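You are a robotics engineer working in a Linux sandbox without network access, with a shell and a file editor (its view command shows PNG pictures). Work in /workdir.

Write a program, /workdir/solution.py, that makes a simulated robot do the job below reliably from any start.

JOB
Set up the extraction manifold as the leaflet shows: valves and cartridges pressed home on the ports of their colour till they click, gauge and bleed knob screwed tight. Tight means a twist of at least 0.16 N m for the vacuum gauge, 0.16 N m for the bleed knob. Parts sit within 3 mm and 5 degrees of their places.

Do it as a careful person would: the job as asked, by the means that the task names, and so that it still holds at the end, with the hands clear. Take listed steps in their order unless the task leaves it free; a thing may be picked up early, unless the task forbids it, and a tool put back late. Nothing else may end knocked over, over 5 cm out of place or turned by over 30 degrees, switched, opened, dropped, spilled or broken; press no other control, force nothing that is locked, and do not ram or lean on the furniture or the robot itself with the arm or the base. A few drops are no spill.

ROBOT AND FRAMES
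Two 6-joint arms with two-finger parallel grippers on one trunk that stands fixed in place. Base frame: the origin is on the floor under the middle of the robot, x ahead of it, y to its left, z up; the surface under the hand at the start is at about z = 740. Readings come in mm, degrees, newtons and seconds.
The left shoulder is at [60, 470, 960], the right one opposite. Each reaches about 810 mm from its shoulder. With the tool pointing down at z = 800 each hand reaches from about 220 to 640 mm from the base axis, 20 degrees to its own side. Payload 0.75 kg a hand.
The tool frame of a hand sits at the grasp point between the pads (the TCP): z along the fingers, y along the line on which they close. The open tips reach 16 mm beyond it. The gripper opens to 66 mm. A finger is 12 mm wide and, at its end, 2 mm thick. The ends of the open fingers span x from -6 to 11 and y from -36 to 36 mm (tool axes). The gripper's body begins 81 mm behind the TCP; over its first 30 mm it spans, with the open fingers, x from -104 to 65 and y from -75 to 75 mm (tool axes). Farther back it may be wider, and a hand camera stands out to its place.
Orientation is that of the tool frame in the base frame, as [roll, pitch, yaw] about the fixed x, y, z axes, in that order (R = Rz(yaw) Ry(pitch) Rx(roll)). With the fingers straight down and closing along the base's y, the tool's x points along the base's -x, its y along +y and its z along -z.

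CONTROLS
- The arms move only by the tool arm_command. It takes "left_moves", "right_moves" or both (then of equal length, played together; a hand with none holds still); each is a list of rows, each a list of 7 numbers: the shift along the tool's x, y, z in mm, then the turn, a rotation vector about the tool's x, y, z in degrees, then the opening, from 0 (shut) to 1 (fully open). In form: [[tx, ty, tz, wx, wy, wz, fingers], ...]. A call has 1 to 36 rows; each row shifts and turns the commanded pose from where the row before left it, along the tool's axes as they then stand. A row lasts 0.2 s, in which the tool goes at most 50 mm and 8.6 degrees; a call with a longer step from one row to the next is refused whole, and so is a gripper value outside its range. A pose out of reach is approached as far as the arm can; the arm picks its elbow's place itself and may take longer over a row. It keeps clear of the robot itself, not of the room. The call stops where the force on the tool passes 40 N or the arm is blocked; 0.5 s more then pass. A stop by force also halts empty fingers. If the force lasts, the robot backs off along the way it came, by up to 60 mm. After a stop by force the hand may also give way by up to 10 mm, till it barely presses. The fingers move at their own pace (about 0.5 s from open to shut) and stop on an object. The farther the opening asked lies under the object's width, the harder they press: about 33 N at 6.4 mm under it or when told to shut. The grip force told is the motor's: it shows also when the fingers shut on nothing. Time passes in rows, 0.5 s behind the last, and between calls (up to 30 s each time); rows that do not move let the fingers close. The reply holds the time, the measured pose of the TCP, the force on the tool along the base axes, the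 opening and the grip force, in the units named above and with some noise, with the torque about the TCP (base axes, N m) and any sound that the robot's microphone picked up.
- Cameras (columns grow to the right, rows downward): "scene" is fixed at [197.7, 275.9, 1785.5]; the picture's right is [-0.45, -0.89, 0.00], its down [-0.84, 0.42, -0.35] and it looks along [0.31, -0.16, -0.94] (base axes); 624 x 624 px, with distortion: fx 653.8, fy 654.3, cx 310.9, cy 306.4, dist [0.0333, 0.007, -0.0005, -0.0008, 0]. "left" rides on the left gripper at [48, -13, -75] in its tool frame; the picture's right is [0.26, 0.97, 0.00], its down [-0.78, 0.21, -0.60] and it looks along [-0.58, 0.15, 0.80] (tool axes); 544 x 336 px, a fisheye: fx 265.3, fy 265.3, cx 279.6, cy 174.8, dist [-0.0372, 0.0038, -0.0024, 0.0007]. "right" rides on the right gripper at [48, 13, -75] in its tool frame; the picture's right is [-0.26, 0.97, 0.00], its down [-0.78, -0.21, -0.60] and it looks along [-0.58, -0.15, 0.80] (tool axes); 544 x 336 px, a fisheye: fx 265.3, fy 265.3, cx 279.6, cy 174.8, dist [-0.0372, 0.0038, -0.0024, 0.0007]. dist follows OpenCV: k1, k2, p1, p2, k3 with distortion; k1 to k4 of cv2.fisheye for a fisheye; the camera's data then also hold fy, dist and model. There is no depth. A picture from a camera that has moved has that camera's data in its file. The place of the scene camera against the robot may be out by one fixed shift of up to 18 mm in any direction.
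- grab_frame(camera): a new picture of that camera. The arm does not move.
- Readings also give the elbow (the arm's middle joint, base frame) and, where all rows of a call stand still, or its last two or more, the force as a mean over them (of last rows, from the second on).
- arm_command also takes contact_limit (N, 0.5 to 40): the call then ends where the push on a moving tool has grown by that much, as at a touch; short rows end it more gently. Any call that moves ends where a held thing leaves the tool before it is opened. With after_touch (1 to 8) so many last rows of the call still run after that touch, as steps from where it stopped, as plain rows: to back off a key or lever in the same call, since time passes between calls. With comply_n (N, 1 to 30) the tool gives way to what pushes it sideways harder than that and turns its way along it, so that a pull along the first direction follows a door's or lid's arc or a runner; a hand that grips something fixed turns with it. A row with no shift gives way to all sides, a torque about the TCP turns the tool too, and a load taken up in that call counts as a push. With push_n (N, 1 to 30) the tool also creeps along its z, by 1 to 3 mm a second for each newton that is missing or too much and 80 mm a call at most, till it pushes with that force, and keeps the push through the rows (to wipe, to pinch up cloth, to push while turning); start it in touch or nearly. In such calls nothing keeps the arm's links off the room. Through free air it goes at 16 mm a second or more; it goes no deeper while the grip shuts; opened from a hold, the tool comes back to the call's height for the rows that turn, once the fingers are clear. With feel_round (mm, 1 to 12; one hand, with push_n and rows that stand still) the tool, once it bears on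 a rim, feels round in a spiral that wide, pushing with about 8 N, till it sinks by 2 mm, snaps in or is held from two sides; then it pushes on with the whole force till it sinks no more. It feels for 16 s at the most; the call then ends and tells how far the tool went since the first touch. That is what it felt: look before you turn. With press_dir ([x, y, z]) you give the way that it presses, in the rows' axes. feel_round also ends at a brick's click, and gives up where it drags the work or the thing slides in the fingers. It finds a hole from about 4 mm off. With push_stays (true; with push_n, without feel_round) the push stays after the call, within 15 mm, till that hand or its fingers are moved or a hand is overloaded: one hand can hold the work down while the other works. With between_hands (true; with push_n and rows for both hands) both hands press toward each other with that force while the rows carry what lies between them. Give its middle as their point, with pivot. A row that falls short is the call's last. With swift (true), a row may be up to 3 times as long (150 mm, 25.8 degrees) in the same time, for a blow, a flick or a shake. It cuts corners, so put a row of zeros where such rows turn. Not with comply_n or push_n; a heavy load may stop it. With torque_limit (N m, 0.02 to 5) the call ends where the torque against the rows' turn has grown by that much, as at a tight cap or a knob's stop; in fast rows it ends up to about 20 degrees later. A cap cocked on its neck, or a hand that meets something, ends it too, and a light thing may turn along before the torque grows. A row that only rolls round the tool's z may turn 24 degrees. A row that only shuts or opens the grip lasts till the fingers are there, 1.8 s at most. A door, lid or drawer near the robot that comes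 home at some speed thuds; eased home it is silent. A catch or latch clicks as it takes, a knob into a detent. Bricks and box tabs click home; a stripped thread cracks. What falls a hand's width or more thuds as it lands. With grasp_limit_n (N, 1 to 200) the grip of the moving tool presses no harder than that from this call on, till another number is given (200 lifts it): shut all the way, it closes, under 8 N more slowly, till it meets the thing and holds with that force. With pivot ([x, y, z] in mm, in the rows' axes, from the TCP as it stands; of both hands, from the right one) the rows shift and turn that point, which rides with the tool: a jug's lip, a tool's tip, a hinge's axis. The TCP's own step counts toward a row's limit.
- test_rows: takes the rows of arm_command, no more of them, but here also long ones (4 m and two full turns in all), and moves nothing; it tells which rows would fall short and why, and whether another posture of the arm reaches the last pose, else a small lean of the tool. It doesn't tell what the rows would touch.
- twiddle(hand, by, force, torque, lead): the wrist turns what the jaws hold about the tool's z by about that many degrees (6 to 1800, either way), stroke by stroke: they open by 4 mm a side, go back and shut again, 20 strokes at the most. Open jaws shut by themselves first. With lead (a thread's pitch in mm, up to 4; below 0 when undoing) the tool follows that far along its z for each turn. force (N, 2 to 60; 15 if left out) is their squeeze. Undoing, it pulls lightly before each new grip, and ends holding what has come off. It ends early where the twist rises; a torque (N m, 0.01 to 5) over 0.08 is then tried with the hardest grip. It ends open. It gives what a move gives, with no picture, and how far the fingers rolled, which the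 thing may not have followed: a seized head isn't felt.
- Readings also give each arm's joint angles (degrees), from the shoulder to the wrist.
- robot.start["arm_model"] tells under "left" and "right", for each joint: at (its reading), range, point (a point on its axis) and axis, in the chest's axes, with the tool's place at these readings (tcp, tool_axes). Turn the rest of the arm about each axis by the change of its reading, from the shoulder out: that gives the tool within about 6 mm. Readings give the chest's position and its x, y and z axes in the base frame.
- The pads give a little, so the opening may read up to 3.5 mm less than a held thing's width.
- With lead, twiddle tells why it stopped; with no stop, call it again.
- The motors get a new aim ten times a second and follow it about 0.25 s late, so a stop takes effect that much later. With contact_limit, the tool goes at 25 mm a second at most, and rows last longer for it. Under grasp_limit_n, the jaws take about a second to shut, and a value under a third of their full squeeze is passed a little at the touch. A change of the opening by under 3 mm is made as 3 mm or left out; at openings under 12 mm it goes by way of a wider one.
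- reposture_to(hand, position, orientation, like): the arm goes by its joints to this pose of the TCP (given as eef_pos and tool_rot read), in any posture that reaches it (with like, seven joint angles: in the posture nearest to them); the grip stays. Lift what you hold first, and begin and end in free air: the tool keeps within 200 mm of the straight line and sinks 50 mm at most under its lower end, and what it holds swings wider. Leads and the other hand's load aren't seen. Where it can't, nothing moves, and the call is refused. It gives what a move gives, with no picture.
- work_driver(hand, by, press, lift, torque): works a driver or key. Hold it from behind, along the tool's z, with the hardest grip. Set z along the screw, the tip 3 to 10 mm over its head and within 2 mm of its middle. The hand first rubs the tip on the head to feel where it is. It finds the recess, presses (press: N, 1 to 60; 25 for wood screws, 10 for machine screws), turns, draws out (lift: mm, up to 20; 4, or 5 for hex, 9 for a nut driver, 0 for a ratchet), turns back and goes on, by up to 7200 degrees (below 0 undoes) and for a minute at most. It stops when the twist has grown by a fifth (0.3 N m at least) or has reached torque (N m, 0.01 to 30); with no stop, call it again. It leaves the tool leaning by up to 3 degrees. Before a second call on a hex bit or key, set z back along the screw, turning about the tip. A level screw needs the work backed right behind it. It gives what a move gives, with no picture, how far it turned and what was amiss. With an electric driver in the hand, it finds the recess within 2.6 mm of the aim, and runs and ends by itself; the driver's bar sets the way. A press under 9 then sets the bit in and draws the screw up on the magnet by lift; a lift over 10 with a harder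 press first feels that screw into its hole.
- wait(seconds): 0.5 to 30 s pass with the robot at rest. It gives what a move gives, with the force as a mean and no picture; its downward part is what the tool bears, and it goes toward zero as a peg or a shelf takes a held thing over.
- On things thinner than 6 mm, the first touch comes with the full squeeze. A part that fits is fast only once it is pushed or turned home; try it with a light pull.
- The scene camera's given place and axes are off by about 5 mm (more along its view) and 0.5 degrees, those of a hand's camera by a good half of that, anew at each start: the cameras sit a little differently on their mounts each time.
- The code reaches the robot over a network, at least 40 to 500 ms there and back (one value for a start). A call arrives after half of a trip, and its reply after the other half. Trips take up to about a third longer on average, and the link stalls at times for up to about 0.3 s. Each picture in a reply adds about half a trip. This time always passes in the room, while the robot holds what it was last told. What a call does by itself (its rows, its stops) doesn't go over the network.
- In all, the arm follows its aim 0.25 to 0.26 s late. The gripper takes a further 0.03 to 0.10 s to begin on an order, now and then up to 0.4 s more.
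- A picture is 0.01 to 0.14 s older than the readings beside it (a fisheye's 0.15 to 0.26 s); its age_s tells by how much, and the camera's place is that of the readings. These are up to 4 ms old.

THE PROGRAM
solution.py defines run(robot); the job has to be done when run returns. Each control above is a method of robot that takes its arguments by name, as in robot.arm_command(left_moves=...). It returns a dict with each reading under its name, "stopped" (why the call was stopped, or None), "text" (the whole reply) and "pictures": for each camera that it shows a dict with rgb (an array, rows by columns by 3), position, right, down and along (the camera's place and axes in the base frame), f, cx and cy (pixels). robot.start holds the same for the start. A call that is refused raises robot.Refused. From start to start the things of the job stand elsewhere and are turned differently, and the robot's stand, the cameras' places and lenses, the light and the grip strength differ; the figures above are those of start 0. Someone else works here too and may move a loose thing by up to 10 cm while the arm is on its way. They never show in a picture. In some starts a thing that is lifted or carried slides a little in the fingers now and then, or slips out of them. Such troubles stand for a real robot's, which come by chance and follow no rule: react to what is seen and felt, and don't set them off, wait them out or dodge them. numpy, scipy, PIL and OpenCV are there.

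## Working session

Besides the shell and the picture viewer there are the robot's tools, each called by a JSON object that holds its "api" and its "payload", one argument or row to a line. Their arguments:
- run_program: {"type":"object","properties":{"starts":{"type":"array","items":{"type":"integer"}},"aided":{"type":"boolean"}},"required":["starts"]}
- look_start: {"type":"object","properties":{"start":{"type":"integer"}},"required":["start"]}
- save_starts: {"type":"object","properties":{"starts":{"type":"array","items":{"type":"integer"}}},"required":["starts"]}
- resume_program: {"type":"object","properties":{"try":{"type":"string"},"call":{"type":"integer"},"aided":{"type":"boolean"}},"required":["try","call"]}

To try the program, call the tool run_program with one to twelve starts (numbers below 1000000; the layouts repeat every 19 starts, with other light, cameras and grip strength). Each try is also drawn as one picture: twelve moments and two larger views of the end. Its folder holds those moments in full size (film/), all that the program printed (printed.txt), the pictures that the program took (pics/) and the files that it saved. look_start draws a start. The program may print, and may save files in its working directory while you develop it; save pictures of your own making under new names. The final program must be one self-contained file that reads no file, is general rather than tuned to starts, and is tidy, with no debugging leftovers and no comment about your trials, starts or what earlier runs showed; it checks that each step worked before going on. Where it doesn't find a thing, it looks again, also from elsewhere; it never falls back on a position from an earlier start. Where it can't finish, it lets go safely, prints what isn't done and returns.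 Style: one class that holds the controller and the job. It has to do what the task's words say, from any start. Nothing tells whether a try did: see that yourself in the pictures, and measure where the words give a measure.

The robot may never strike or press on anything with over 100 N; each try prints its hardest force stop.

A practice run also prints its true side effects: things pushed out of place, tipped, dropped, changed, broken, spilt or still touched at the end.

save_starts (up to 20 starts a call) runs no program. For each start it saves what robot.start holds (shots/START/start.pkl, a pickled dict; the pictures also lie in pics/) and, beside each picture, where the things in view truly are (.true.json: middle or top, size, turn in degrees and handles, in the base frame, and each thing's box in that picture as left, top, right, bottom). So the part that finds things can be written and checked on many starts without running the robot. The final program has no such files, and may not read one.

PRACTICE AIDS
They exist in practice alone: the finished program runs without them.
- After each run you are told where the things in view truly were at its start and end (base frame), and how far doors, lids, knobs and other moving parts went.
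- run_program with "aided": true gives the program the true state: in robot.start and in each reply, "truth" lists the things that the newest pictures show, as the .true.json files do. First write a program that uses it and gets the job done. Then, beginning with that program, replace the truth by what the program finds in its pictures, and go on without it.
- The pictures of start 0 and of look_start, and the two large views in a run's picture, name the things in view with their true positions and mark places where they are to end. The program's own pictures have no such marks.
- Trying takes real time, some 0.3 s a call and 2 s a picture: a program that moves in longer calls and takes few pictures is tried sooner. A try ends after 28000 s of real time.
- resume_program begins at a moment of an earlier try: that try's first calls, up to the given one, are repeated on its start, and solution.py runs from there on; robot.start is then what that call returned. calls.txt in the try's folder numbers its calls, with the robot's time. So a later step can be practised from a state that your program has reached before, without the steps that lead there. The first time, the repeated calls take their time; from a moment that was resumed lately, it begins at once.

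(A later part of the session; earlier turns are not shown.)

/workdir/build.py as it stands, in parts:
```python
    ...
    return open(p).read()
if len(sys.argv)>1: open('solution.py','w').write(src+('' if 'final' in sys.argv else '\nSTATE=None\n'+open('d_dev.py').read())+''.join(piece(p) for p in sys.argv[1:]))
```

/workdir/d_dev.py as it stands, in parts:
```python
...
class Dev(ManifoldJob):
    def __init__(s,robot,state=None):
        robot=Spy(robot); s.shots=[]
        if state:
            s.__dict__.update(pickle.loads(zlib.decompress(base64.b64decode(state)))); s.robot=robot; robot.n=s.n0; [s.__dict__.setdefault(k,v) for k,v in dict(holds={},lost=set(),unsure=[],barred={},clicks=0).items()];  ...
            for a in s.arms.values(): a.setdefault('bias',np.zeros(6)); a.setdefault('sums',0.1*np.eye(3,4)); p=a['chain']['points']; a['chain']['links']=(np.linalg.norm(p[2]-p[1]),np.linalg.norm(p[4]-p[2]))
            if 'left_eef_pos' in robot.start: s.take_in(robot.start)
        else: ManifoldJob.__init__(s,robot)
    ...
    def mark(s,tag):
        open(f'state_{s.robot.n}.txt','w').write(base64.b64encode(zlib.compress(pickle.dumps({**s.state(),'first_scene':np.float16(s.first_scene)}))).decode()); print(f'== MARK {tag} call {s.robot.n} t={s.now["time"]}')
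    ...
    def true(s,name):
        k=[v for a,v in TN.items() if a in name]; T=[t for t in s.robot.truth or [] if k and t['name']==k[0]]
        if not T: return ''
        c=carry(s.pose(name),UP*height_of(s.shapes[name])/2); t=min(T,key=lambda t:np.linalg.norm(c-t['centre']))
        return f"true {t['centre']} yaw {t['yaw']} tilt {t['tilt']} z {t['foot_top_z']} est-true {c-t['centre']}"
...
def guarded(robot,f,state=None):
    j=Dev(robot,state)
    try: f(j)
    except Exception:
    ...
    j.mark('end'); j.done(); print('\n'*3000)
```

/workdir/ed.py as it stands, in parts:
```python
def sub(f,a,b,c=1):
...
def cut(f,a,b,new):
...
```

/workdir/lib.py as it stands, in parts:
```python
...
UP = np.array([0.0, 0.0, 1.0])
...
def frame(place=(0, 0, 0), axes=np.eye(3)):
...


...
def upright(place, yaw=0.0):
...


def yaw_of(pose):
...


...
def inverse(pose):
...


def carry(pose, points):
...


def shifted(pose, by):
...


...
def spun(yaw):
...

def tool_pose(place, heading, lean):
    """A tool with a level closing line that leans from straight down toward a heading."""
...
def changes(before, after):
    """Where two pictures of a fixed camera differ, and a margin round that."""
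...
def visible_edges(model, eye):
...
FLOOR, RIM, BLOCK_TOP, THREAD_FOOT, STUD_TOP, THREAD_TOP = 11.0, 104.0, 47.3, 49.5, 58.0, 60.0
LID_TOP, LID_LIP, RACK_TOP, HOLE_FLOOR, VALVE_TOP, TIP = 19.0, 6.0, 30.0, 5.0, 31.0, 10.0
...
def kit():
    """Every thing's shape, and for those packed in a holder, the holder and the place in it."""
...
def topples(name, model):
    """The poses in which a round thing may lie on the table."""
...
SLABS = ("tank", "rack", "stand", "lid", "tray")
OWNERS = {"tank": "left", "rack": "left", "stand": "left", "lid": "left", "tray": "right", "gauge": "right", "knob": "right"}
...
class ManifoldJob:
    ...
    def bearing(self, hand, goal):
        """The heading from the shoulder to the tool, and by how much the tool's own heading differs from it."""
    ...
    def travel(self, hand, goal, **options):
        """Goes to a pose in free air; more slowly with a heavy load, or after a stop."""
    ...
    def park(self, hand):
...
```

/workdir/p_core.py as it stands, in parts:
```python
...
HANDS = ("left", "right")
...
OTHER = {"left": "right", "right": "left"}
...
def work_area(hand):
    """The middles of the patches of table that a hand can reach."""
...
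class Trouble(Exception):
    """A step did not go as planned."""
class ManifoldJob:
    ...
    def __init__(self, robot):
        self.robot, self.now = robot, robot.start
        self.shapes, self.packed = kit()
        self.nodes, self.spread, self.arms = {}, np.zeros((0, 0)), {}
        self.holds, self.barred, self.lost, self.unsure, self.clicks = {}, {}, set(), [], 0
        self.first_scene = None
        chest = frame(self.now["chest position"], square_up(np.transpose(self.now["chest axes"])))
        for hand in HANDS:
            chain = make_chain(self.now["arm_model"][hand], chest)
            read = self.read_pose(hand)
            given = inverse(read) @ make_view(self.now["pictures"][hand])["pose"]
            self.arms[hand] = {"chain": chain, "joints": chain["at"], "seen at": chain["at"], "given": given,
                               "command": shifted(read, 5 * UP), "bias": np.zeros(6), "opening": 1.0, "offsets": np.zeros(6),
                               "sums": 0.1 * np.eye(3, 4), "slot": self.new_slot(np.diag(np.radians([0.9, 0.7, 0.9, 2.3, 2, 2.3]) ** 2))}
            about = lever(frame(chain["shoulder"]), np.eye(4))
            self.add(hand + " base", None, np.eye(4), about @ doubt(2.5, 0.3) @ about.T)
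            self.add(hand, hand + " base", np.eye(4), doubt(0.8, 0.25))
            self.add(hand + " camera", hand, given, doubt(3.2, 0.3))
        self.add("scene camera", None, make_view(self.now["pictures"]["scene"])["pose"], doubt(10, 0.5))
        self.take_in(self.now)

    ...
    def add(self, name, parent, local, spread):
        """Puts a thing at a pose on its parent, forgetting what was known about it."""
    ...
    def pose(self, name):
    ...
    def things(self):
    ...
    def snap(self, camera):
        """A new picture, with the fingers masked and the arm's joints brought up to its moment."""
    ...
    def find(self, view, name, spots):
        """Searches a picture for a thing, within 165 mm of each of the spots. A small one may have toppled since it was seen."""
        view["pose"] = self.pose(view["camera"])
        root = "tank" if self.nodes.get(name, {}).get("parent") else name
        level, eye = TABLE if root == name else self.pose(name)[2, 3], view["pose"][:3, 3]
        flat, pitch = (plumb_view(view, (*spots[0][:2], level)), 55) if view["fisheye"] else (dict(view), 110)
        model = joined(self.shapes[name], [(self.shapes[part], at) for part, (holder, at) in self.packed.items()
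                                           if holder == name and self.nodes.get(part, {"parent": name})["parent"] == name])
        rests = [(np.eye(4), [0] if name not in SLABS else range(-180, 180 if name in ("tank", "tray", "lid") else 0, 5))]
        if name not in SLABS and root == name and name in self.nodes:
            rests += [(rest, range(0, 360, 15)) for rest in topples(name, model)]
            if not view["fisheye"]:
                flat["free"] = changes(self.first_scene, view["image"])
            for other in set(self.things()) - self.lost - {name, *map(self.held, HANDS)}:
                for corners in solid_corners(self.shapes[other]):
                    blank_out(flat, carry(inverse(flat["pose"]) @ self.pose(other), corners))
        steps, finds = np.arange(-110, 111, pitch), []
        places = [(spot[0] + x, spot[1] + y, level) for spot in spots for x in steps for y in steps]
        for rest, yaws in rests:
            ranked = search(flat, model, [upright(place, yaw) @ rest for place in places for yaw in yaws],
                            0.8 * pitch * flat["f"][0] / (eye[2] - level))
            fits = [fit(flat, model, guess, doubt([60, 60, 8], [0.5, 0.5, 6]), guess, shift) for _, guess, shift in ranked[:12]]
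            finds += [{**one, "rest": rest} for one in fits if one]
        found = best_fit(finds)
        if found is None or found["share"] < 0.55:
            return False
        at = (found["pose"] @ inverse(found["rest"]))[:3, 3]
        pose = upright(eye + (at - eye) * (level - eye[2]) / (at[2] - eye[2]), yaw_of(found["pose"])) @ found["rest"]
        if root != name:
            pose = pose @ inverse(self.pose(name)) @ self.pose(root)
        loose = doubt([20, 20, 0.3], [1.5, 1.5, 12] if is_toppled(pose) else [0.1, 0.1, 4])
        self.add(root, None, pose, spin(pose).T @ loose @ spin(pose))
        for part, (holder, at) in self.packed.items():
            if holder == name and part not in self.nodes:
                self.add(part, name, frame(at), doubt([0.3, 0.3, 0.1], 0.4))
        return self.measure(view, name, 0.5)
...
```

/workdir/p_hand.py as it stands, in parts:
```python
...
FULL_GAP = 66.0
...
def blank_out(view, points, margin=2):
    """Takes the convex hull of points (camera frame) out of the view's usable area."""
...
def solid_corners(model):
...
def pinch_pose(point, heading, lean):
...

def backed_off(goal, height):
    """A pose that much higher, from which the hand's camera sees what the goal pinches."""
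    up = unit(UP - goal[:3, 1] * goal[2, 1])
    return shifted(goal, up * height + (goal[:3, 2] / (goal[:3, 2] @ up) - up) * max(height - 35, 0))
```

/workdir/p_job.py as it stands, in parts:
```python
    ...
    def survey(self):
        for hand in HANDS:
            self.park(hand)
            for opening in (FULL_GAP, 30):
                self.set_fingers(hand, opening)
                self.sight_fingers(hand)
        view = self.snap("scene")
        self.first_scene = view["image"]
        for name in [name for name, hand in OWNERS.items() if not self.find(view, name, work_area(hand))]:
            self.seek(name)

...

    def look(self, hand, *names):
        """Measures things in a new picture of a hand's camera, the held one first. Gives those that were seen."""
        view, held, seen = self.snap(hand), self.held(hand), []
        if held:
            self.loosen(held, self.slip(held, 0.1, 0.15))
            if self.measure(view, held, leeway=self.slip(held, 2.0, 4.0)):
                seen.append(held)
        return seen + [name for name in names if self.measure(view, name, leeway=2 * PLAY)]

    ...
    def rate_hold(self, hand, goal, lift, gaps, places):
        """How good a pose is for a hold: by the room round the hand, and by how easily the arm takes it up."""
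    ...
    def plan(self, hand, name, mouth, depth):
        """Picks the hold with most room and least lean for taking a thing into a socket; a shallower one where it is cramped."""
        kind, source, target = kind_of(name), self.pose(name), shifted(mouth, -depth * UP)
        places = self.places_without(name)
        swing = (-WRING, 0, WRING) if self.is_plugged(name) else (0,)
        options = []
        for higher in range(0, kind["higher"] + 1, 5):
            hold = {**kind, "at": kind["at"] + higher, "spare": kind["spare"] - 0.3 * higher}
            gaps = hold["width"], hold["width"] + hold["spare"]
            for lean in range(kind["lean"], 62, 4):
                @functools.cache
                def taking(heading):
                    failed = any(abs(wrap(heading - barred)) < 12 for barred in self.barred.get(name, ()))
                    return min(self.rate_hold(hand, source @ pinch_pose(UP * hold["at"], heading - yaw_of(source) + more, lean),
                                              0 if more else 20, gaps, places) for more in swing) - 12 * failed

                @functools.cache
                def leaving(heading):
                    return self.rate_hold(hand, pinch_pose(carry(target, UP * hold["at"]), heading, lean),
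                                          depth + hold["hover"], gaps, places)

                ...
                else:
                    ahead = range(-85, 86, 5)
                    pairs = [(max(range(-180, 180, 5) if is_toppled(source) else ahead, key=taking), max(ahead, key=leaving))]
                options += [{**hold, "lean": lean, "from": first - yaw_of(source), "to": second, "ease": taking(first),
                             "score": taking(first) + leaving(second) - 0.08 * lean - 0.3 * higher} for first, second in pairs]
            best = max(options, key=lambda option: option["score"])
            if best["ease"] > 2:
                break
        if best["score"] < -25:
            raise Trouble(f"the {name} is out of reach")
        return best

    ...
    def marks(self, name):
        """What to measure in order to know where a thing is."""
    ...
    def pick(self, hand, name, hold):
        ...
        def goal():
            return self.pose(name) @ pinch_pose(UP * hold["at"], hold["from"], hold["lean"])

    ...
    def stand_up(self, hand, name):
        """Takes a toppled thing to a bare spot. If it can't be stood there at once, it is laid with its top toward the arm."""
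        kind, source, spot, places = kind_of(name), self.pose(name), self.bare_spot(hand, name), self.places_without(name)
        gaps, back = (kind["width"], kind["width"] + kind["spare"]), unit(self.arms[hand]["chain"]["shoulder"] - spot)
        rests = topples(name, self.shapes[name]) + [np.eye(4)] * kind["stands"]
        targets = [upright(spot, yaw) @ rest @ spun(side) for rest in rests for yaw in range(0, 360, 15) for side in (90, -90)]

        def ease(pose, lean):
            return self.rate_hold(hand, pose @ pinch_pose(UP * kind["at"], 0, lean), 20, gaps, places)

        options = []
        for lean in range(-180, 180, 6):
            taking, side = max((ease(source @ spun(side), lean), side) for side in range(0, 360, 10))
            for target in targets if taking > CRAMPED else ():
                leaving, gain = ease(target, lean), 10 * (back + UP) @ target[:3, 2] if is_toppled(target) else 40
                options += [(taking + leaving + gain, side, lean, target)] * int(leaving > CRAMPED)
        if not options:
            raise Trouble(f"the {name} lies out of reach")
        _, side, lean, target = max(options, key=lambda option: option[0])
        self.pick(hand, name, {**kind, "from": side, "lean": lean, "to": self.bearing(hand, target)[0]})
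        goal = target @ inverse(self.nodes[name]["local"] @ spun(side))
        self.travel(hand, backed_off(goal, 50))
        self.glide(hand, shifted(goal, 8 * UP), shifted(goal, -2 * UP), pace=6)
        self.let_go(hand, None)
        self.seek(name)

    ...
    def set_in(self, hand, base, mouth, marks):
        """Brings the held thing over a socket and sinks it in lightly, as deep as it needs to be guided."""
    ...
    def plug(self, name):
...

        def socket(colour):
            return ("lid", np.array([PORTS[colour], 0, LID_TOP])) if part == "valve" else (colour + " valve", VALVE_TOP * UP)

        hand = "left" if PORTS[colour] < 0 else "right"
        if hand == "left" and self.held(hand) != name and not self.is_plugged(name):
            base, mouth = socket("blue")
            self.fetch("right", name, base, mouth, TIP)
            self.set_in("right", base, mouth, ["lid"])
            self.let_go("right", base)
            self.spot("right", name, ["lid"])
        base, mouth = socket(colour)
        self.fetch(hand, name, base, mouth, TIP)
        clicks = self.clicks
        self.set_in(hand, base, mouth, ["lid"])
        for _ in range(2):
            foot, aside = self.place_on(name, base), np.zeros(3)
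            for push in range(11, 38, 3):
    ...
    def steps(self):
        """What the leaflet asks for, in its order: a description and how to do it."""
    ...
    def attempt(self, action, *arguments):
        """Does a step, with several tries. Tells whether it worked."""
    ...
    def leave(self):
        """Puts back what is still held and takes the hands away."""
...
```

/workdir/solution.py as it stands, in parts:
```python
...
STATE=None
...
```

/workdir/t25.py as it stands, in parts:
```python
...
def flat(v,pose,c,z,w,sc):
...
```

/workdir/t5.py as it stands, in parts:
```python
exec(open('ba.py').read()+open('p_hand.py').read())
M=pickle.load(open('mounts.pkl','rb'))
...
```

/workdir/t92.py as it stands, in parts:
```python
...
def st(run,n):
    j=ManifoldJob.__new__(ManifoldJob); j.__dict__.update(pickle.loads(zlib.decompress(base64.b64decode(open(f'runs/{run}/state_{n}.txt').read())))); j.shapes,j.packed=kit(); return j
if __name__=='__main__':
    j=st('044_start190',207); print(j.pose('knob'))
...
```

View /workdir/v/a.png

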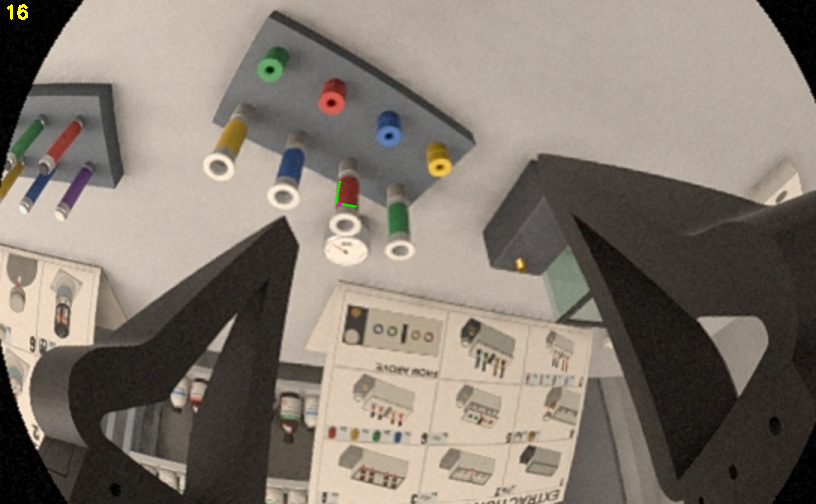

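```bash
cd /workdir && python3 - <<'E'
from ed import *
cut('p_job.py','        for name in [name for name, hand in OWNERS.items() if not self.find','    def look(self','''        for name, hand in OWNERS.items():
            self.find(view, name, work_area(hand))
            self.seek(name)

    def leads(self, hand, name):
        """Spots at which a thing may be, the likeliest first, each with the side from which to look."""
        last = [self.pose(name)[:3, 3]] if name in self.nodes else []
        yield from itertools.product(last, (0, 35, -35))
        self.park(hand)
        view = self.snap("scene")
        if any(self.find(view, name, spots) for spots in (last, work_area(hand)) if spots):
            yield from itertools.product([self.pose(name)[:3, 3]], (0, 35, -35))
        yield from ((spot, side) for side in (0, 35, -35) for spot in work_area(hand))

    def seek(self, name):
        """Looks for a thing until a hand's camera has seen it from near by."""
        hand = OWNERS.get(name) or ("left" if self.pose(name)[1, 3] > 0 else "right")
        self.park(OTHER[hand])
        for spot, side in self.leads(hand, name):
            heading = self.bearing(hand, frame(spot))[0] + side
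            self.travel(hand, tool_pose(carry(upright(spot, heading), (-120, 0, 210)), heading, 15), opening=FULL_GAP)
            if self.find(self.snap(hand), name, [spot]):
                self.known.add(name)
                return
        raise Trouble(f"the {name} was not found")

''')
cut('p_core.py','        if name not in SLABS and root == name and name in self.nodes:','        steps, finds','''        if name not in SLABS and root == name:
            if name in self.known:
                rests += [(rest, range(0, 360, 15)) for rest in topples(name, model)]
                if not view["fisheye"]:
                    flat["free"] = changes(self.first_scene, view["image"])
            for other in set(self.things()) - self.lost - {name, *map(self.held, HANDS)}:
                for corners in solid_corners(self.shapes[other]):
                    blank_out(flat, carry(inverse(flat["pose"]) @ self.pose(other), corners))
''')
sub('p_core.py','''        self.first_scene = None
''','''        self.first_scene, self.known = None, set()
''')
sub('p_core.py','''        if found is None or found["share"] < 0.55:
            return False
''','''        if found is None or found["share"] < 0.55:
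            return False
        print("FIND", name, round(found["share"], 2), found["count"], len(visible_edges(model, carry(inverse(found["pose"]), eye))))
''')
# near-end hold
sub('p_job.py','''            hold = {**kind, "at": kind["at"] + higher, "spare": kind["spare"] - 0.3 * higher}
''','''            hold = {**kind, "at": kind["at"] + higher, "spare": kind["spare"] - 0.3 * higher, "near": 2.4 * higher * (name == "lid")}
''')
sub('p_job.py','''source @ pinch_pose(UP * hold["at"], heading - yaw_of(source) + more, lean),''','''source @ holding(hold, heading - yaw_of(source) + more, lean),''')
sub('p_job.py','''self.rate_hold(hand, pinch_pose(carry(target, UP * hold["at"]), heading, lean),''','''self.rate_hold(hand, frame(target[:3, 3]) @ holding(hold, heading, lean),''')
sub('p_job.py','''return self.pose(name) @ pinch_pose(UP * hold["at"], hold["from"], hold["lean"])''','''return self.pose(name) @ holding(hold, hold["from"], hold["lean"])''')
sub('p_job.py','''pose @ pinch_pose(UP * kind["at"], 0, lean)''','''pose @ holding(kind, 0, lean)''')
sub('p_hand.py','''def backed_off(''','''def holding(hold, heading, lean):
    """The tool's pose against a thing that it pinches so high up, and so much nearer than its middle."""
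    return spun(heading) @ pinch_pose((-hold.get("near", 0), 0, hold["at"]), 0, lean)


def backed_off(''')
sub('p_job.py','''        if best["score"] < -25:
''','''        if best["score"] < -25:
            self.lost.add(self.marks(name)[0])
''')
sub('p_job.py','''        if not options:
''','''        if not options:
            self.lost.add(name)
''')
sub('p_job.py','''            self.set_in("right", base, mouth, ["lid"])
''','''            self.holds["right"]["entry"] *= 2 if part == "valve" else 1  # a loose valve would tip out of the port's mouth
            self.set_in("right", base, mouth, ["lid"])
''')
sub('d_dev.py','dict(holds={},','dict(known=set(OWNERS),holds={},')
sub('rs.py',"j.shapes,j.packed=kit()\n","j.shapes,j.packed=kit(); j.__dict__.setdefault('known',set())\n")
E
cat > x23.py <<'E'
def job(j):
    j.survey(); j.mark('surveyed')
    for n in OWNERS: print('SURVEY',n,j.pose(n)[:3,3],j.true(n))
    for hand in ('right','left'):
        j.park(OTHER[hand])
        for spot in work_area(hand):
            heading=j.bearing(hand,frame(spot))[0]
            j.travel(hand,tool_pose(carry(upright(spot,heading),(-120,0,210)),heading,15),opening=FULL_GAP); j.snap(hand); print('SPOT',j.robot.n,hand,spot)
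    j.mark('spots')
    plan=j.plan
    def forced(*a):
        h=plan(*a); h.update(near=12.0,at=36); return h
    j.plan=forced
    for v in range(1,5): j.nodes[f'vial {v}']['local']=j.nodes[f'vial {v}']['local']
    text,*action=[s for s in j.steps() if s[0].startswith('lid')][0]
    print('RESULT',j.attempt(*action),j.true('lid')); del j.plan
    j.leave()
def run(robot): guarded(robot,job,STATE)
E
python3 build.py x23.py && python3 -c "import solution"
cat > t95.py <<'E'
from t92 import *
j=st('044_start192',357); j.known=set(OWNERS)
for dx in (0,-5,-9,10,20):
    k=j.nodes['lid']['local']; j.nodes['lid']['local']=shifted(k,(dx,0,0))
    try: h=j.plan('left','lid',j.pose('tank')@frame(RIM*UP),LID_LIP); print(dx,{a:round(h[a],1) for a in('at','near','lean','ease','score')})
    except Trouble as t: print(dx,t)
    j.nodes['lid']['local']=k
E
python3 t95.py
```

```text
0 {'at': 36, 'near': 12.0, 'lean': 60, 'ease': np.float64(-1.6), 'score': np.float64(-1.7)}
-5 {'at': 36, 'near': 12.0, 'lean': 56, 'ease': np.float64(0.5), 'score': np.float64(0.7)}
-9 {'at': 36, 'near': 12.0, 'lean': 56, 'ease': np.float64(2.4), 'score': np.float64(2.6)}
10 the lid is out of reach
20 the lid is out of reach
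```

{"api": "run_program", "payload": {
  "starts": [190,208,211,212,214,216,217,220,223,224,226,227],
  "aided": true
}}

```text
start 190: the program crashed; ended at 174 s after 53 calls; force stops 0; side effects: none; picture: runs/045_start190/film.png
truly, at the start (base frame, mm): vial rack middle [391.0, 325.0, 781.0], turned -103.0 degrees; amber vial middle [555.0, 358.0, 782.0], turned -115.0 degrees; amber vial middle [536.0, 317.0, 782.0], turned -115.0 degrees; amber vial middle [517.0, 275.0, 782.0], turned -115.0 degrees; amber vial middle [497.0, 233.0, 782.0], turned -115.0 degrees; manifold lid middle [739.0, 365.0, 760.0], turned -97.0 degrees; flow valve middle [463.0, -269.0, 764.0], turned -110.0 degrees; flow valve middle [495.0, -183.0, 764.0], turned -110.0 degrees; flow valve middle [447.0, -312.0, 764.0], turned -110.0 degrees; flow valve middle [479.0, -226.0, 764.0], turned -110.0 degrees; extraction cartridge middle [526.0, -243.0, 786.0], turned -110.0 degrees; extraction cartridge middle [494.0, -329.0, 787.0], turned -110.0 degrees; extraction cartridge middle [542.0, -200.0, 786.0], turned -110.0 degrees; extraction cartridge middle [510.0, -286.0, 787.0], turned -110.0 degrees; vacuum gauge middle [613.0, -227.0, 757.0], turned -79.0 degrees; bleed knob middle [661.0, -311.0, 750.0], turned -106.0 degrees
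truly, at the end (base frame, mm): vial rack middle [391.0, 325.0, 781.0], turned -103.0 degrees; amber vial middle [555.0, 358.0, 782.0], turned -115.0 degrees; amber vial middle [536.0, 317.0, 782.0], turned -115.0 degrees; amber vial middle [517.0, 275.0, 782.0], turned -115.0 degrees; amber vial middle [497.0, 233.0, 782.0], turned -115.0 degrees; manifold lid middle [739.0, 365.0, 760.0], turned -97.0 degrees; flow valve middle [463.0, -269.0, 764.0], turned -110.0 degrees; flow valve middle [495.0, -183.0, 764.0], turned -110.0 degrees; flow valve middle [447.0, -312.0, 764.0], turned -110.0 degrees; flow valve middle [479.0, -226.0, 764.0], turned -110.0 degrees; extraction cartridge middle [526.0, -243.0, 786.0], turned -110.0 degrees; extraction cartridge middle [494.0, -329.0, 787.0], turned -110.0 degrees; extraction cartridge middle [542.0, -200.0, 786.0], turned -110.0 degrees; extraction cartridge middle [510.0, -286.0, 787.0], turned -110.0 degrees; vacuum gauge middle [613.0, -227.0, 757.0], turned -79.0 degrees; bleed knob middle [661.0, -311.0, 750.0], turned -106.0 degrees
e [ 616.6 -227.3  740. ] true [613.0, -227.0, 757.0] yaw -79.0 tilt 0 z [740.0, 773.0] est-true [ 3.6 -0.3 -0.5]
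SURVEY knob [ 664.3 -311.   740. ] true [661.0, -311.0, 750.0] yaw -106.0 tilt 0 z [740.0, 759.0] est-true [ 3.3  0.  -0.5]
SPOT 31 right [ 370. -165.  740.]
SPOT 33 right [ 700. -165.  740.]
SPOT 35 right [ 370. -495.  740.]
SPOT 37 right [ 700. -495.  740.]
SPOT 39 right [370. 165. 740.]
SPOT 43 left [370. 165. 740.]
SPOT 45 left [700. 165. 740.]
SPOT 47 left [370. 495. 740.]
SPOT 49 left [700. 495. 740.]
SPOT 51 left [ 370. -165.  740.]
== MARK spots call 51 t=168.5
plan lid {'at': 31.0, 'to': 0.3, 'ease': 6.9, 'score': 9.9}
p(hand), self.held(hand), []
                       ~~~~~~~~~^^^^^^
  File "solution.py", line 1738, in snap
    v=ManifoldJob.snap(s,camera); s.shots.append(dict(n=s.robot.n,view={k:(cv2.imencode('.jpg',x,[cv2.IMWRITE_JPEG_QUALITY,98,cv2.IMWRITE_JPEG_SAMPLING_FACTOR,cv2.IMWRITE_JPEG_SAMPLING_FACTOR_444])[1] if k=='rgb' else np.packbits(x) if k in('free','lens') else x) for k,x in v.items() if k!='image'},state=zlib.compress(pickle.dumps(s.state())),truth=s.robot.truth,items=[])); return v
                                                                                                                                                                                                                                                                                                                                ~~~~~~~~~~~~^^^^^^^^^^^
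AttributeError: Can't get local object 'job.<locals>.forced'

Traceback (most recent call last):
  File "solution.py", line 1787, in run
    def run(robot): guarded(robot,job,STATE)
                    ~~~~~~~^^^^^^^^^^^^^^^^^
  File "solution.py", line 1769, in guarded
    j.mark('end'); j.done(); print('\n'*3000)
    ~~~~~~^^^^^^^
  File "solution.py", line 1736, in mark
    open(f'state_{s.robot.n}.txt','w').write(base64.b64encode(zlib.compress(pickle.dumps({**s.state(),'first_scene':np.float16(s.first_scene)}))).decode()); print(f'== MARK {tag} call {s.robot.n} t={s.now["time"]}')
                                                                            ~~~~~~~~~~~~^^^^^^^^^^^^^^^^^^^^^^^^^^^^^^^^^^^^^^^^^^^^^^^^^^^^^^^
AttributeError: Can't get local object 'job.<locals>.forced'

start 208: the program crashed; ended at 261 s after 76 calls; force stops 0; side effects: none; picture: runs/045_start208/film.png
truly, at the start (base frame, mm): vial rack middle [371.0, 279.0, 781.0], turned -102.0 degrees; amber vial middle [561.0, 411.0, 782.0], turned -124.0 degrees; amber vial middle [535.0, 373.0, 782.0], turned -124.0 degrees; amber vial middle [510.0, 335.0, 782.0], turned -124.0 degrees; amber vial middle [484.0, 297.0, 782.0], turned -124.0 degrees; manifold lid middle [786.0, 339.0, 760.0], turned -90.0 degrees; flow valve middle [420.0, -269.0, 764.0], turned -78.0 degrees; flow valve middle [401.0, -179.0, 764.0], turned -78.0 degrees; flow valve middle [430.0, -314.0, 764.0], turned -78.0 degrees; flow valve middle [411.0, -224.0, 764.0], turned -78.0 degrees; extraction cartridge middle [460.0, -213.0, 786.0], turned -78.0 degrees; extraction cartridge middle [479.0, -303.0, 786.0], turned -78.0 degrees; extraction cartridge middle [450.0, -168.0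, 786.0], turned -78.0 degrees; extraction cartridge middle [469.0, -258.0, 786.0], turned -78.0 degrees; vacuum gauge middle [554.0, -267.0, 757.0], turned -75.0 degrees; bleed knob middle [627.0, -283.0, 750.0], turned -93.0 degrees
truly, at the end (base frame, mm): amber vial middle [561.0, 411.0, 782.0], turned -124.0 degrees; amber vial middle [535.0, 373.0, 782.0], turned -124.0 degrees; amber vial middle [510.0, 335.0, 782.0], turned -124.0 degrees; amber vial middle [484.0, 297.0, 782.0], turned -124.0 degrees; manifold lid middle [786.0, 339.0, 760.0], turned -90.0 degrees; flow valve middle [420.0, -269.0, 764.0], turned -78.0 degrees; flow valve middle [401.0, -179.0, 764.0], turned -78.0 degrees; flow valve middle [411.0, -224.0, 764.0], turned -78.0 degrees; vacuum gauge middle [554.0, -267.0, 757.0], turned -75.0 degrees; bleed knob middle [627.0, -283.0, 750.0], turned -93.0 degrees; glass vacuum tank middle [535.0, 40.0, 792.0], turned -90.0 degrees; vial block middle [522.0, 354.0, 749.0], turned -124.0 degrees; cartridge block middle [440.0, -241.0, 749.0], turned -78.0 degrees; leaflet middle [833.0, -112.0, 873.0], turned -85.0 degrees
98.1 -609.6  740. ] true [554.0, -267.0, 757.0] yaw -75.0 tilt 0 z [740.0, 773.0] est-true [ 244.1 -342.6   -0.5]
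SURVEY knob [ 628.4 -292.2  740. ] true [627.0, -283.0, 750.0] yaw -93.0 tilt 0 z [740.0, 759.0] est-true [ 1.4 -9.2 -0.5]
SPOT 54 right [ 370. -165.  740.]
SPOT 56 right [ 700. -165.  740.]
SPOT 58 right [ 370. -495.  740.]
SPOT 60 right [ 700. -495.  740.]
SPOT 62 right [370. 165. 740.]
SPOT 66 left [370. 165. 740.]
SPOT 68 left [700. 165. 740.]
SPOT 70 left [370. 495. 740.]
SPOT 72 left [700. 495. 740.]
SPOT 74 left [ 370. -165.  740.]
== MARK spots call 74 t=255.5
plan lid {'at': 36.0, 'to': 1.0, 'ease': 4.6, 'score': 5.5}
p(hand), self.held(hand), []
                       ~~~~~~~~~^^^^^^
  File "solution.py", line 1738, in snap
    v=ManifoldJob.snap(s,camera); s.shots.append(dict(n=s.robot.n,view={k:(cv2.imencode('.jpg',x,[cv2.IMWRITE_JPEG_QUALITY,98,cv2.IMWRITE_JPEG_SAMPLING_FACTOR,cv2.IMWRITE_JPEG_SAMPLING_FACTOR_444])[1] if k=='rgb' else np.packbits(x) if k in('free','lens') else x) for k,x in v.items() if k!='image'},state=zlib.compress(pickle.dumps(s.state())),truth=s.robot.truth,items=[])); return v
                                                                                                                                                                                                                                                                                                                                ~~~~~~~~~~~~^^^^^^^^^^^
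AttributeError: Can't get local object 'job.<locals>.forced'

Traceback (most recent call last):
  File "solution.py", line 1787, in run
    def run(robot): guarded(robot,job,STATE)
                    ~~~~~~~^^^^^^^^^^^^^^^^^
  File "solution.py", line 1769, in guarded
    j.mark('end'); j.done(); print('\n'*3000)
    ~~~~~~^^^^^^^
  File "solution.py", line 1736, in mark
    open(f'state_{s.robot.n}.txt','w').write(base64.b64encode(zlib.compress(pickle.dumps({**s.state(),'first_scene':np.float16(s.first_scene)}))).decode()); print(f'== MARK {tag} call {s.robot.n} t={s.now["time"]}')
                                                                            ~~~~~~~~~~~~^^^^^^^^^^^^^^^^^^^^^^^^^^^^^^^^^^^^^^^^^^^^^^^^^^^^^^^
AttributeError: Can't get local object 'job.<locals>.forced'

start 211: the program crashed; ended at 186 s after 57 calls; force stops 0; side effects: none; picture: runs/045_start211/film.png
truly, at the start (base frame, mm): vial rack middle [387.0, 349.0, 781.0], turned -70.0 degrees; amber vial middle [500.0, 450.0, 782.0], turned -73.0 degrees; amber vial middle [513.0, 406.0, 782.0], turned -73.0 degrees; amber vial middle [527.0, 362.0, 782.0], turned -73.0 degrees; amber vial middle [540.0, 318.0, 782.0], turned -73.0 degrees; manifold lid middle [757.0, 340.0, 760.0], turned -67.0 degrees; flow valve middle [413.0, -241.0, 764.0], turned -75.0 degrees; flow valve middle [390.0, -152.0, 764.0], turned -75.0 degrees; flow valve middle [425.0, -286.0, 764.0], turned -75.0 degrees; flow valve middle [402.0, -197.0, 764.0], turned -75.0 degrees; extraction cartridge middle [450.0, -184.0, 786.0], turned -75.0 degrees; extraction cartridge middle [473.0, -273.0, 786.0], turned -75.0 degrees; extraction cartridge middle [438.0, -140.0, 786.0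], turned -75.0 degrees; extraction cartridge middle [462.0, -229.0, 786.0], turned -75.0 degrees; vacuum gauge middle [575.0, -217.0, 757.0], turned -96.0 degrees; bleed knob middle [655.0, -328.0, 750.0], turned -54.0 degrees
truly, at the end (base frame, mm): vial rack middle [387.0, 349.0, 781.0], turned -70.0 degrees; amber vial middle [500.0, 450.0, 782.0], turned -73.0 degrees; amber vial middle [513.0, 406.0, 782.0], turned -73.0 degrees; amber vial middle [527.0, 362.0, 782.0], turned -73.0 degrees; amber vial middle [540.0, 318.0, 782.0], turned -73.0 degrees; manifold lid middle [757.0, 340.0, 760.0], turned -67.0 degrees; flow valve middle [413.0, -241.0, 764.0], turned -75.0 degrees; flow valve middle [390.0, -152.0, 764.0], turned -75.0 degrees; flow valve middle [425.0, -286.0, 764.0], turned -75.0 degrees; flow valve middle [402.0, -197.0, 764.0], turned -75.0 degrees; extraction cartridge middle [450.0, -184.0, 786.0], turned -75.0 degrees; extraction cartridge middle [473.0, -273.0, 786.0], turned -75.0 degrees; extraction cartridge middle [438.0, -140.0, 786.0], turned -75.0 degrees; extraction cartridge middle [462.0, -229.0, 786.0], turned -75.0 degrees; vacuum gauge middle [575.0, -217.0, 757.0], turned -96.0 degrees; bleed knob middle [655.0, -328.0, 750.0], turned -54.0 degrees
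[ 577.4 -224.6  740. ] true [575.0, -217.0, 757.0] yaw -96.0 tilt 0 z [740.0, 773.0] est-true [ 2.4 -7.6 -0.5]
SURVEY knob [ 655.6 -335.9  740. ] true [655.0, -328.0, 750.0] yaw -54.0 tilt 0 z [740.0, 759.0] est-true [ 0.6 -7.9 -0.5]
SPOT 35 right [ 370. -165.  740.]
SPOT 37 right [ 700. -165.  740.]
SPOT 39 right [ 370. -495.  740.]
SPOT 41 right [ 700. -495.  740.]
SPOT 43 right [370. 165. 740.]
SPOT 47 left [370. 165. 740.]
SPOT 49 left [700. 165. 740.]
SPOT 51 left [370. 495. 740.]
SPOT 53 left [700. 495. 740.]
SPOT 55 left [ 370. -165.  740.]
== MARK spots call 55 t=180.3
plan lid {'at': 36.0, 'to': -0.1, 'ease': -0.4, 'score': -0.1}
p(hand), self.held(hand), []
                       ~~~~~~~~~^^^^^^
  File "solution.py", line 1738, in snap
    v=ManifoldJob.snap(s,camera); s.shots.append(dict(n=s.robot.n,view={k:(cv2.imencode('.jpg',x,[cv2.IMWRITE_JPEG_QUALITY,98,cv2.IMWRITE_JPEG_SAMPLING_FACTOR,cv2.IMWRITE_JPEG_SAMPLING_FACTOR_444])[1] if k=='rgb' else np.packbits(x) if k in('free','lens') else x) for k,x in v.items() if k!='image'},state=zlib.compress(pickle.dumps(s.state())),truth=s.robot.truth,items=[])); return v
                                                                                                                                                                                                                                                                                                                                ~~~~~~~~~~~~^^^^^^^^^^^
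AttributeError: Can't get local object 'job.<locals>.forced'

Traceback (most recent call last):
  File "solution.py", line 1787, in run
    def run(robot): guarded(robot,job,STATE)
                    ~~~~~~~^^^^^^^^^^^^^^^^^
  File "solution.py", line 1769, in guarded
    j.mark('end'); j.done(); print('\n'*3000)
    ~~~~~~^^^^^^^
  File "solution.py", line 1736, in mark
    open(f'state_{s.robot.n}.txt','w').write(base64.b64encode(zlib.compress(pickle.dumps({**s.state(),'first_scene':np.float16(s.first_scene)}))).decode()); print(f'== MARK {tag} call {s.robot.n} t={s.now["time"]}')
                                                                            ~~~~~~~~~~~~^^^^^^^^^^^^^^^^^^^^^^^^^^^^^^^^^^^^^^^^^^^^^^^^^^^^^^^
AttributeError: Can't get local object 'job.<locals>.forced'

start 212: the program crashed; ended at 182 s after 55 calls; force stops 0; side effects: none; picture: runs/045_start212/film.png
truly, at the start (base frame, mm): vial rack middle [410.0, 281.0, 781.0], turned -86.0 degrees; amber vial middle [528.0, 375.0, 782.0], turned -83.0 degrees; amber vial middle [534.0, 330.0, 782.0], turned -83.0 degrees; amber vial middle [539.0, 284.0, 782.0], turned -83.0 degrees; amber vial middle [545.0, 238.0, 782.0], turned -83.0 degrees; manifold lid middle [766.0, 358.0, 760.0], turned -106.0 degrees; flow valve middle [434.0, -304.0, 765.0], turned -64.0 degrees; flow valve middle [394.0, -221.0, 764.0], turned -64.0 degrees; flow valve middle [453.0, -345.0, 765.0], turned -64.0 degrees; flow valve middle [414.0, -262.0, 764.0], turned -64.0 degrees; extraction cartridge middle [459.0, -241.0, 786.0], turned -64.0 degrees; extraction cartridge middle [499.0, -324.0, 787.0], turned -64.0 degrees; extraction cartridge middle [439.0, -199.0, 786.0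], turned -64.0 degrees; extraction cartridge middle [479.0, -282.0, 786.0], turned -64.0 degrees; vacuum gauge middle [604.0, -184.0, 757.0], turned -118.0 degrees; bleed knob middle [586.0, -291.0, 750.0], turned -71.0 degrees
truly, at the end (base frame, mm): vial rack middle [410.0, 281.0, 781.0], turned -86.0 degrees; amber vial middle [528.0, 375.0, 782.0], turned -83.0 degrees; amber vial middle [534.0, 330.0, 782.0], turned -83.0 degrees; amber vial middle [539.0, 284.0, 782.0], turned -83.0 degrees; amber vial middle [545.0, 238.0, 782.0], turned -83.0 degrees; manifold lid middle [766.0, 358.0, 760.0], turned -106.0 degrees; flow valve middle [434.0, -304.0, 765.0], turned -64.0 degrees; flow valve middle [394.0, -221.0, 764.0], turned -64.0 degrees; flow valve middle [453.0, -345.0, 765.0], turned -64.0 degrees; flow valve middle [414.0, -262.0, 764.0], turned -64.0 degrees; extraction cartridge middle [459.0, -241.0, 786.0], turned -64.0 degrees; extraction cartridge middle [499.0, -324.0, 787.0], turned -64.0 degrees; extraction cartridge middle [439.0, -199.0, 786.0], turned -64.0 degrees; extraction cartridge middle [479.0, -282.0, 786.0], turned -64.0 degrees; vacuum gauge middle [604.0, -184.0, 757.0], turned -118.0 degrees; bleed knob middle [586.0, -291.0, 750.0], turned -71.0 degrees
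e [ 598.3 -182.9  740. ] true [604.0, -184.0, 757.0] yaw -118.0 tilt 0 z [740.0, 773.0] est-true [-5.7  1.1 -0.5]
SURVEY knob [ 580.6 -288.1  740. ] true [586.0, -291.0, 750.0] yaw -71.0 tilt 0 z [740.0, 759.0] est-true [-5.4  2.9 -0.5]
SPOT 33 right [ 370. -165.  740.]
SPOT 35 right [ 700. -165.  740.]
SPOT 37 right [ 370. -495.  740.]
SPOT 39 right [ 700. -495.  740.]
SPOT 41 right [370. 165. 740.]
SPOT 45 left [370. 165. 740.]
SPOT 47 left [700. 165. 740.]
SPOT 49 left [370. 495. 740.]
SPOT 51 left [700. 495. 740.]
SPOT 53 left [ 370. -165.  740.]
== MARK spots call 53 t=176.8
plan lid {'at': 31.0, 'to': 2.6, 'ease': 5.5, 'score': 8.1}
p(hand), self.held(hand), []
                       ~~~~~~~~~^^^^^^
  File "solution.py", line 1738, in snap
    v=ManifoldJob.snap(s,camera); s.shots.append(dict(n=s.robot.n,view={k:(cv2.imencode('.jpg',x,[cv2.IMWRITE_JPEG_QUALITY,98,cv2.IMWRITE_JPEG_SAMPLING_FACTOR,cv2.IMWRITE_JPEG_SAMPLING_FACTOR_444])[1] if k=='rgb' else np.packbits(x) if k in('free','lens') else x) for k,x in v.items() if k!='image'},state=zlib.compress(pickle.dumps(s.state())),truth=s.robot.truth,items=[])); return v
                                                                                                                                                                                                                                                                                                                                ~~~~~~~~~~~~^^^^^^^^^^^
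AttributeError: Can't get local object 'job.<locals>.forced'

Traceback (most recent call last):
  File "solution.py", line 1787, in run
    def run(robot): guarded(robot,job,STATE)
                    ~~~~~~~^^^^^^^^^^^^^^^^^
  File "solution.py", line 1769, in guarded
    j.mark('end'); j.done(); print('\n'*3000)
    ~~~~~~^^^^^^^
  File "solution.py", line 1736, in mark
    open(f'state_{s.robot.n}.txt','w').write(base64.b64encode(zlib.compress(pickle.dumps({**s.state(),'first_scene':np.float16(s.first_scene)}))).decode()); print(f'== MARK {tag} call {s.robot.n} t={s.now["time"]}')
                                                                            ~~~~~~~~~~~~^^^^^^^^^^^^^^^^^^^^^^^^^^^^^^^^^^^^^^^^^^^^^^^^^^^^^^^
AttributeError: Can't get local object 'job.<locals>.forced'

start 214: the program crashed; ended at 187 s after 53 calls; force stops 0; side effects: none; picture: runs/045_start214/film.png
truly, at the start (base frame, mm): vial rack middle [376.0, 242.0, 781.0], turned -112.0 degrees; amber vial middle [520.0, 405.0, 782.0], turned -58.0 degrees; amber vial middle [545.0, 366.0, 782.0], turned -58.0 degrees; amber vial middle [570.0, 327.0, 782.0], turned -58.0 degrees; amber vial middle [594.0, 288.0, 782.0], turned -58.0 degrees; manifold lid middle [756.0, 358.0, 760.0], turned -109.0 degrees; flow valve middle [393.0, -266.0, 764.0], turned -76.0 degrees; flow valve middle [370.0, -176.0, 764.0], turned -76.0 degrees; flow valve middle [404.0, -310.0, 764.0], turned -76.0 degrees; flow valve middle [381.0, -221.0, 764.0], turned -76.0 degrees; extraction cartridge middle [430.0, -209.0, 786.0], turned -76.0 degrees; extraction cartridge middle [452.0, -298.0, 786.0], turned -76.0 degrees; extraction cartridge middle [419.0, -164.0, 786.0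], turned -76.0 degrees; extraction cartridge middle [441.0, -254.0, 786.0], turned -76.0 degrees; vacuum gauge middle [531.0, -184.0, 757.0], turned -109.0 degrees; bleed knob middle [583.0, -301.0, 750.0], turned -120.0 degrees
truly, at the end (base frame, mm): vial rack middle [376.0, 242.0, 781.0], turned -112.0 degrees; amber vial middle [520.0, 405.0, 782.0], turned -58.0 degrees; amber vial middle [545.0, 366.0, 782.0], turned -58.0 degrees; amber vial middle [570.0, 327.0, 782.0], turned -58.0 degrees; amber vial middle [594.0, 288.0, 782.0], turned -58.0 degrees; manifold lid middle [756.0, 358.0, 760.0], turned -109.0 degrees; flow valve middle [393.0, -266.0, 764.0], turned -76.0 degrees; flow valve middle [370.0, -176.0, 764.0], turned -76.0 degrees; flow valve middle [404.0, -310.0, 764.0], turned -76.0 degrees; flow valve middle [381.0, -221.0, 764.0], turned -76.0 degrees; extraction cartridge middle [430.0, -209.0, 786.0], turned -76.0 degrees; extraction cartridge middle [452.0, -298.0, 786.0], turned -76.0 degrees; extraction cartridge middle [419.0, -164.0, 786.0], turned -76.0 degrees; extraction cartridge middle [441.0, -254.0, 786.0], turned -76.0 degrees; vacuum gauge middle [531.0, -184.0, 757.0], turned -109.0 degrees; bleed knob middle [583.0, -301.0, 750.0], turned -120.0 degrees
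.1 -199.1  740. ] true [531.0, -184.0, 757.0] yaw -109.0 tilt 0 z [740.0, 773.0] est-true [  0.1 -15.1  -0.5]
SURVEY knob [ 578.6 -317.4  740. ] true [583.0, -301.0, 750.0] yaw -120.0 tilt 0 z [740.0, 759.0] est-true [ -4.4 -16.4  -0.5]
SPOT 31 right [ 370. -165.  740.]
SPOT 33 right [ 700. -165.  740.]
SPOT 35 right [ 370. -495.  740.]
SPOT 37 right [ 700. -495.  740.]
SPOT 39 right [370. 165. 740.]
SPOT 43 left [370. 165. 740.]
SPOT 45 left [700. 165. 740.]
SPOT 47 left [370. 495. 740.]
SPOT 49 left [700. 495. 740.]
SPOT 51 left [ 370. -165.  740.]
== MARK spots call 51 t=180.9
plan lid {'at': 31.0, 'to': 1.4, 'ease': 5.4, 'score': 8.1}
p(hand), self.held(hand), []
                       ~~~~~~~~~^^^^^^
  File "solution.py", line 1738, in snap
    v=ManifoldJob.snap(s,camera); s.shots.append(dict(n=s.robot.n,view={k:(cv2.imencode('.jpg',x,[cv2.IMWRITE_JPEG_QUALITY,98,cv2.IMWRITE_JPEG_SAMPLING_FACTOR,cv2.IMWRITE_JPEG_SAMPLING_FACTOR_444])[1] if k=='rgb' else np.packbits(x) if k in('free','lens') else x) for k,x in v.items() if k!='image'},state=zlib.compress(pickle.dumps(s.state())),truth=s.robot.truth,items=[])); return v
                                                                                                                                                                                                                                                                                                                                ~~~~~~~~~~~~^^^^^^^^^^^
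AttributeError: Can't get local object 'job.<locals>.forced'

Traceback (most recent call last):
  File "solution.py", line 1787, in run
    def run(robot): guarded(robot,job,STATE)
                    ~~~~~~~^^^^^^^^^^^^^^^^^
  File "solution.py", line 1769, in guarded
    j.mark('end'); j.done(); print('\n'*3000)
    ~~~~~~^^^^^^^
  File "solution.py", line 1736, in mark
    open(f'state_{s.robot.n}.txt','w').write(base64.b64encode(zlib.compress(pickle.dumps({**s.state(),'first_scene':np.float16(s.first_scene)}))).decode()); print(f'== MARK {tag} call {s.robot.n} t={s.now["time"]}')
                                                                            ~~~~~~~~~~~~^^^^^^^^^^^^^^^^^^^^^^^^^^^^^^^^^^^^^^^^^^^^^^^^^^^^^^^
AttributeError: Can't get local object 'job.<locals>.forced'

start 216: the program crashed; ended at 178 s after 53 calls; force stops 0; side effects: none; picture: runs/045_start216/film.png
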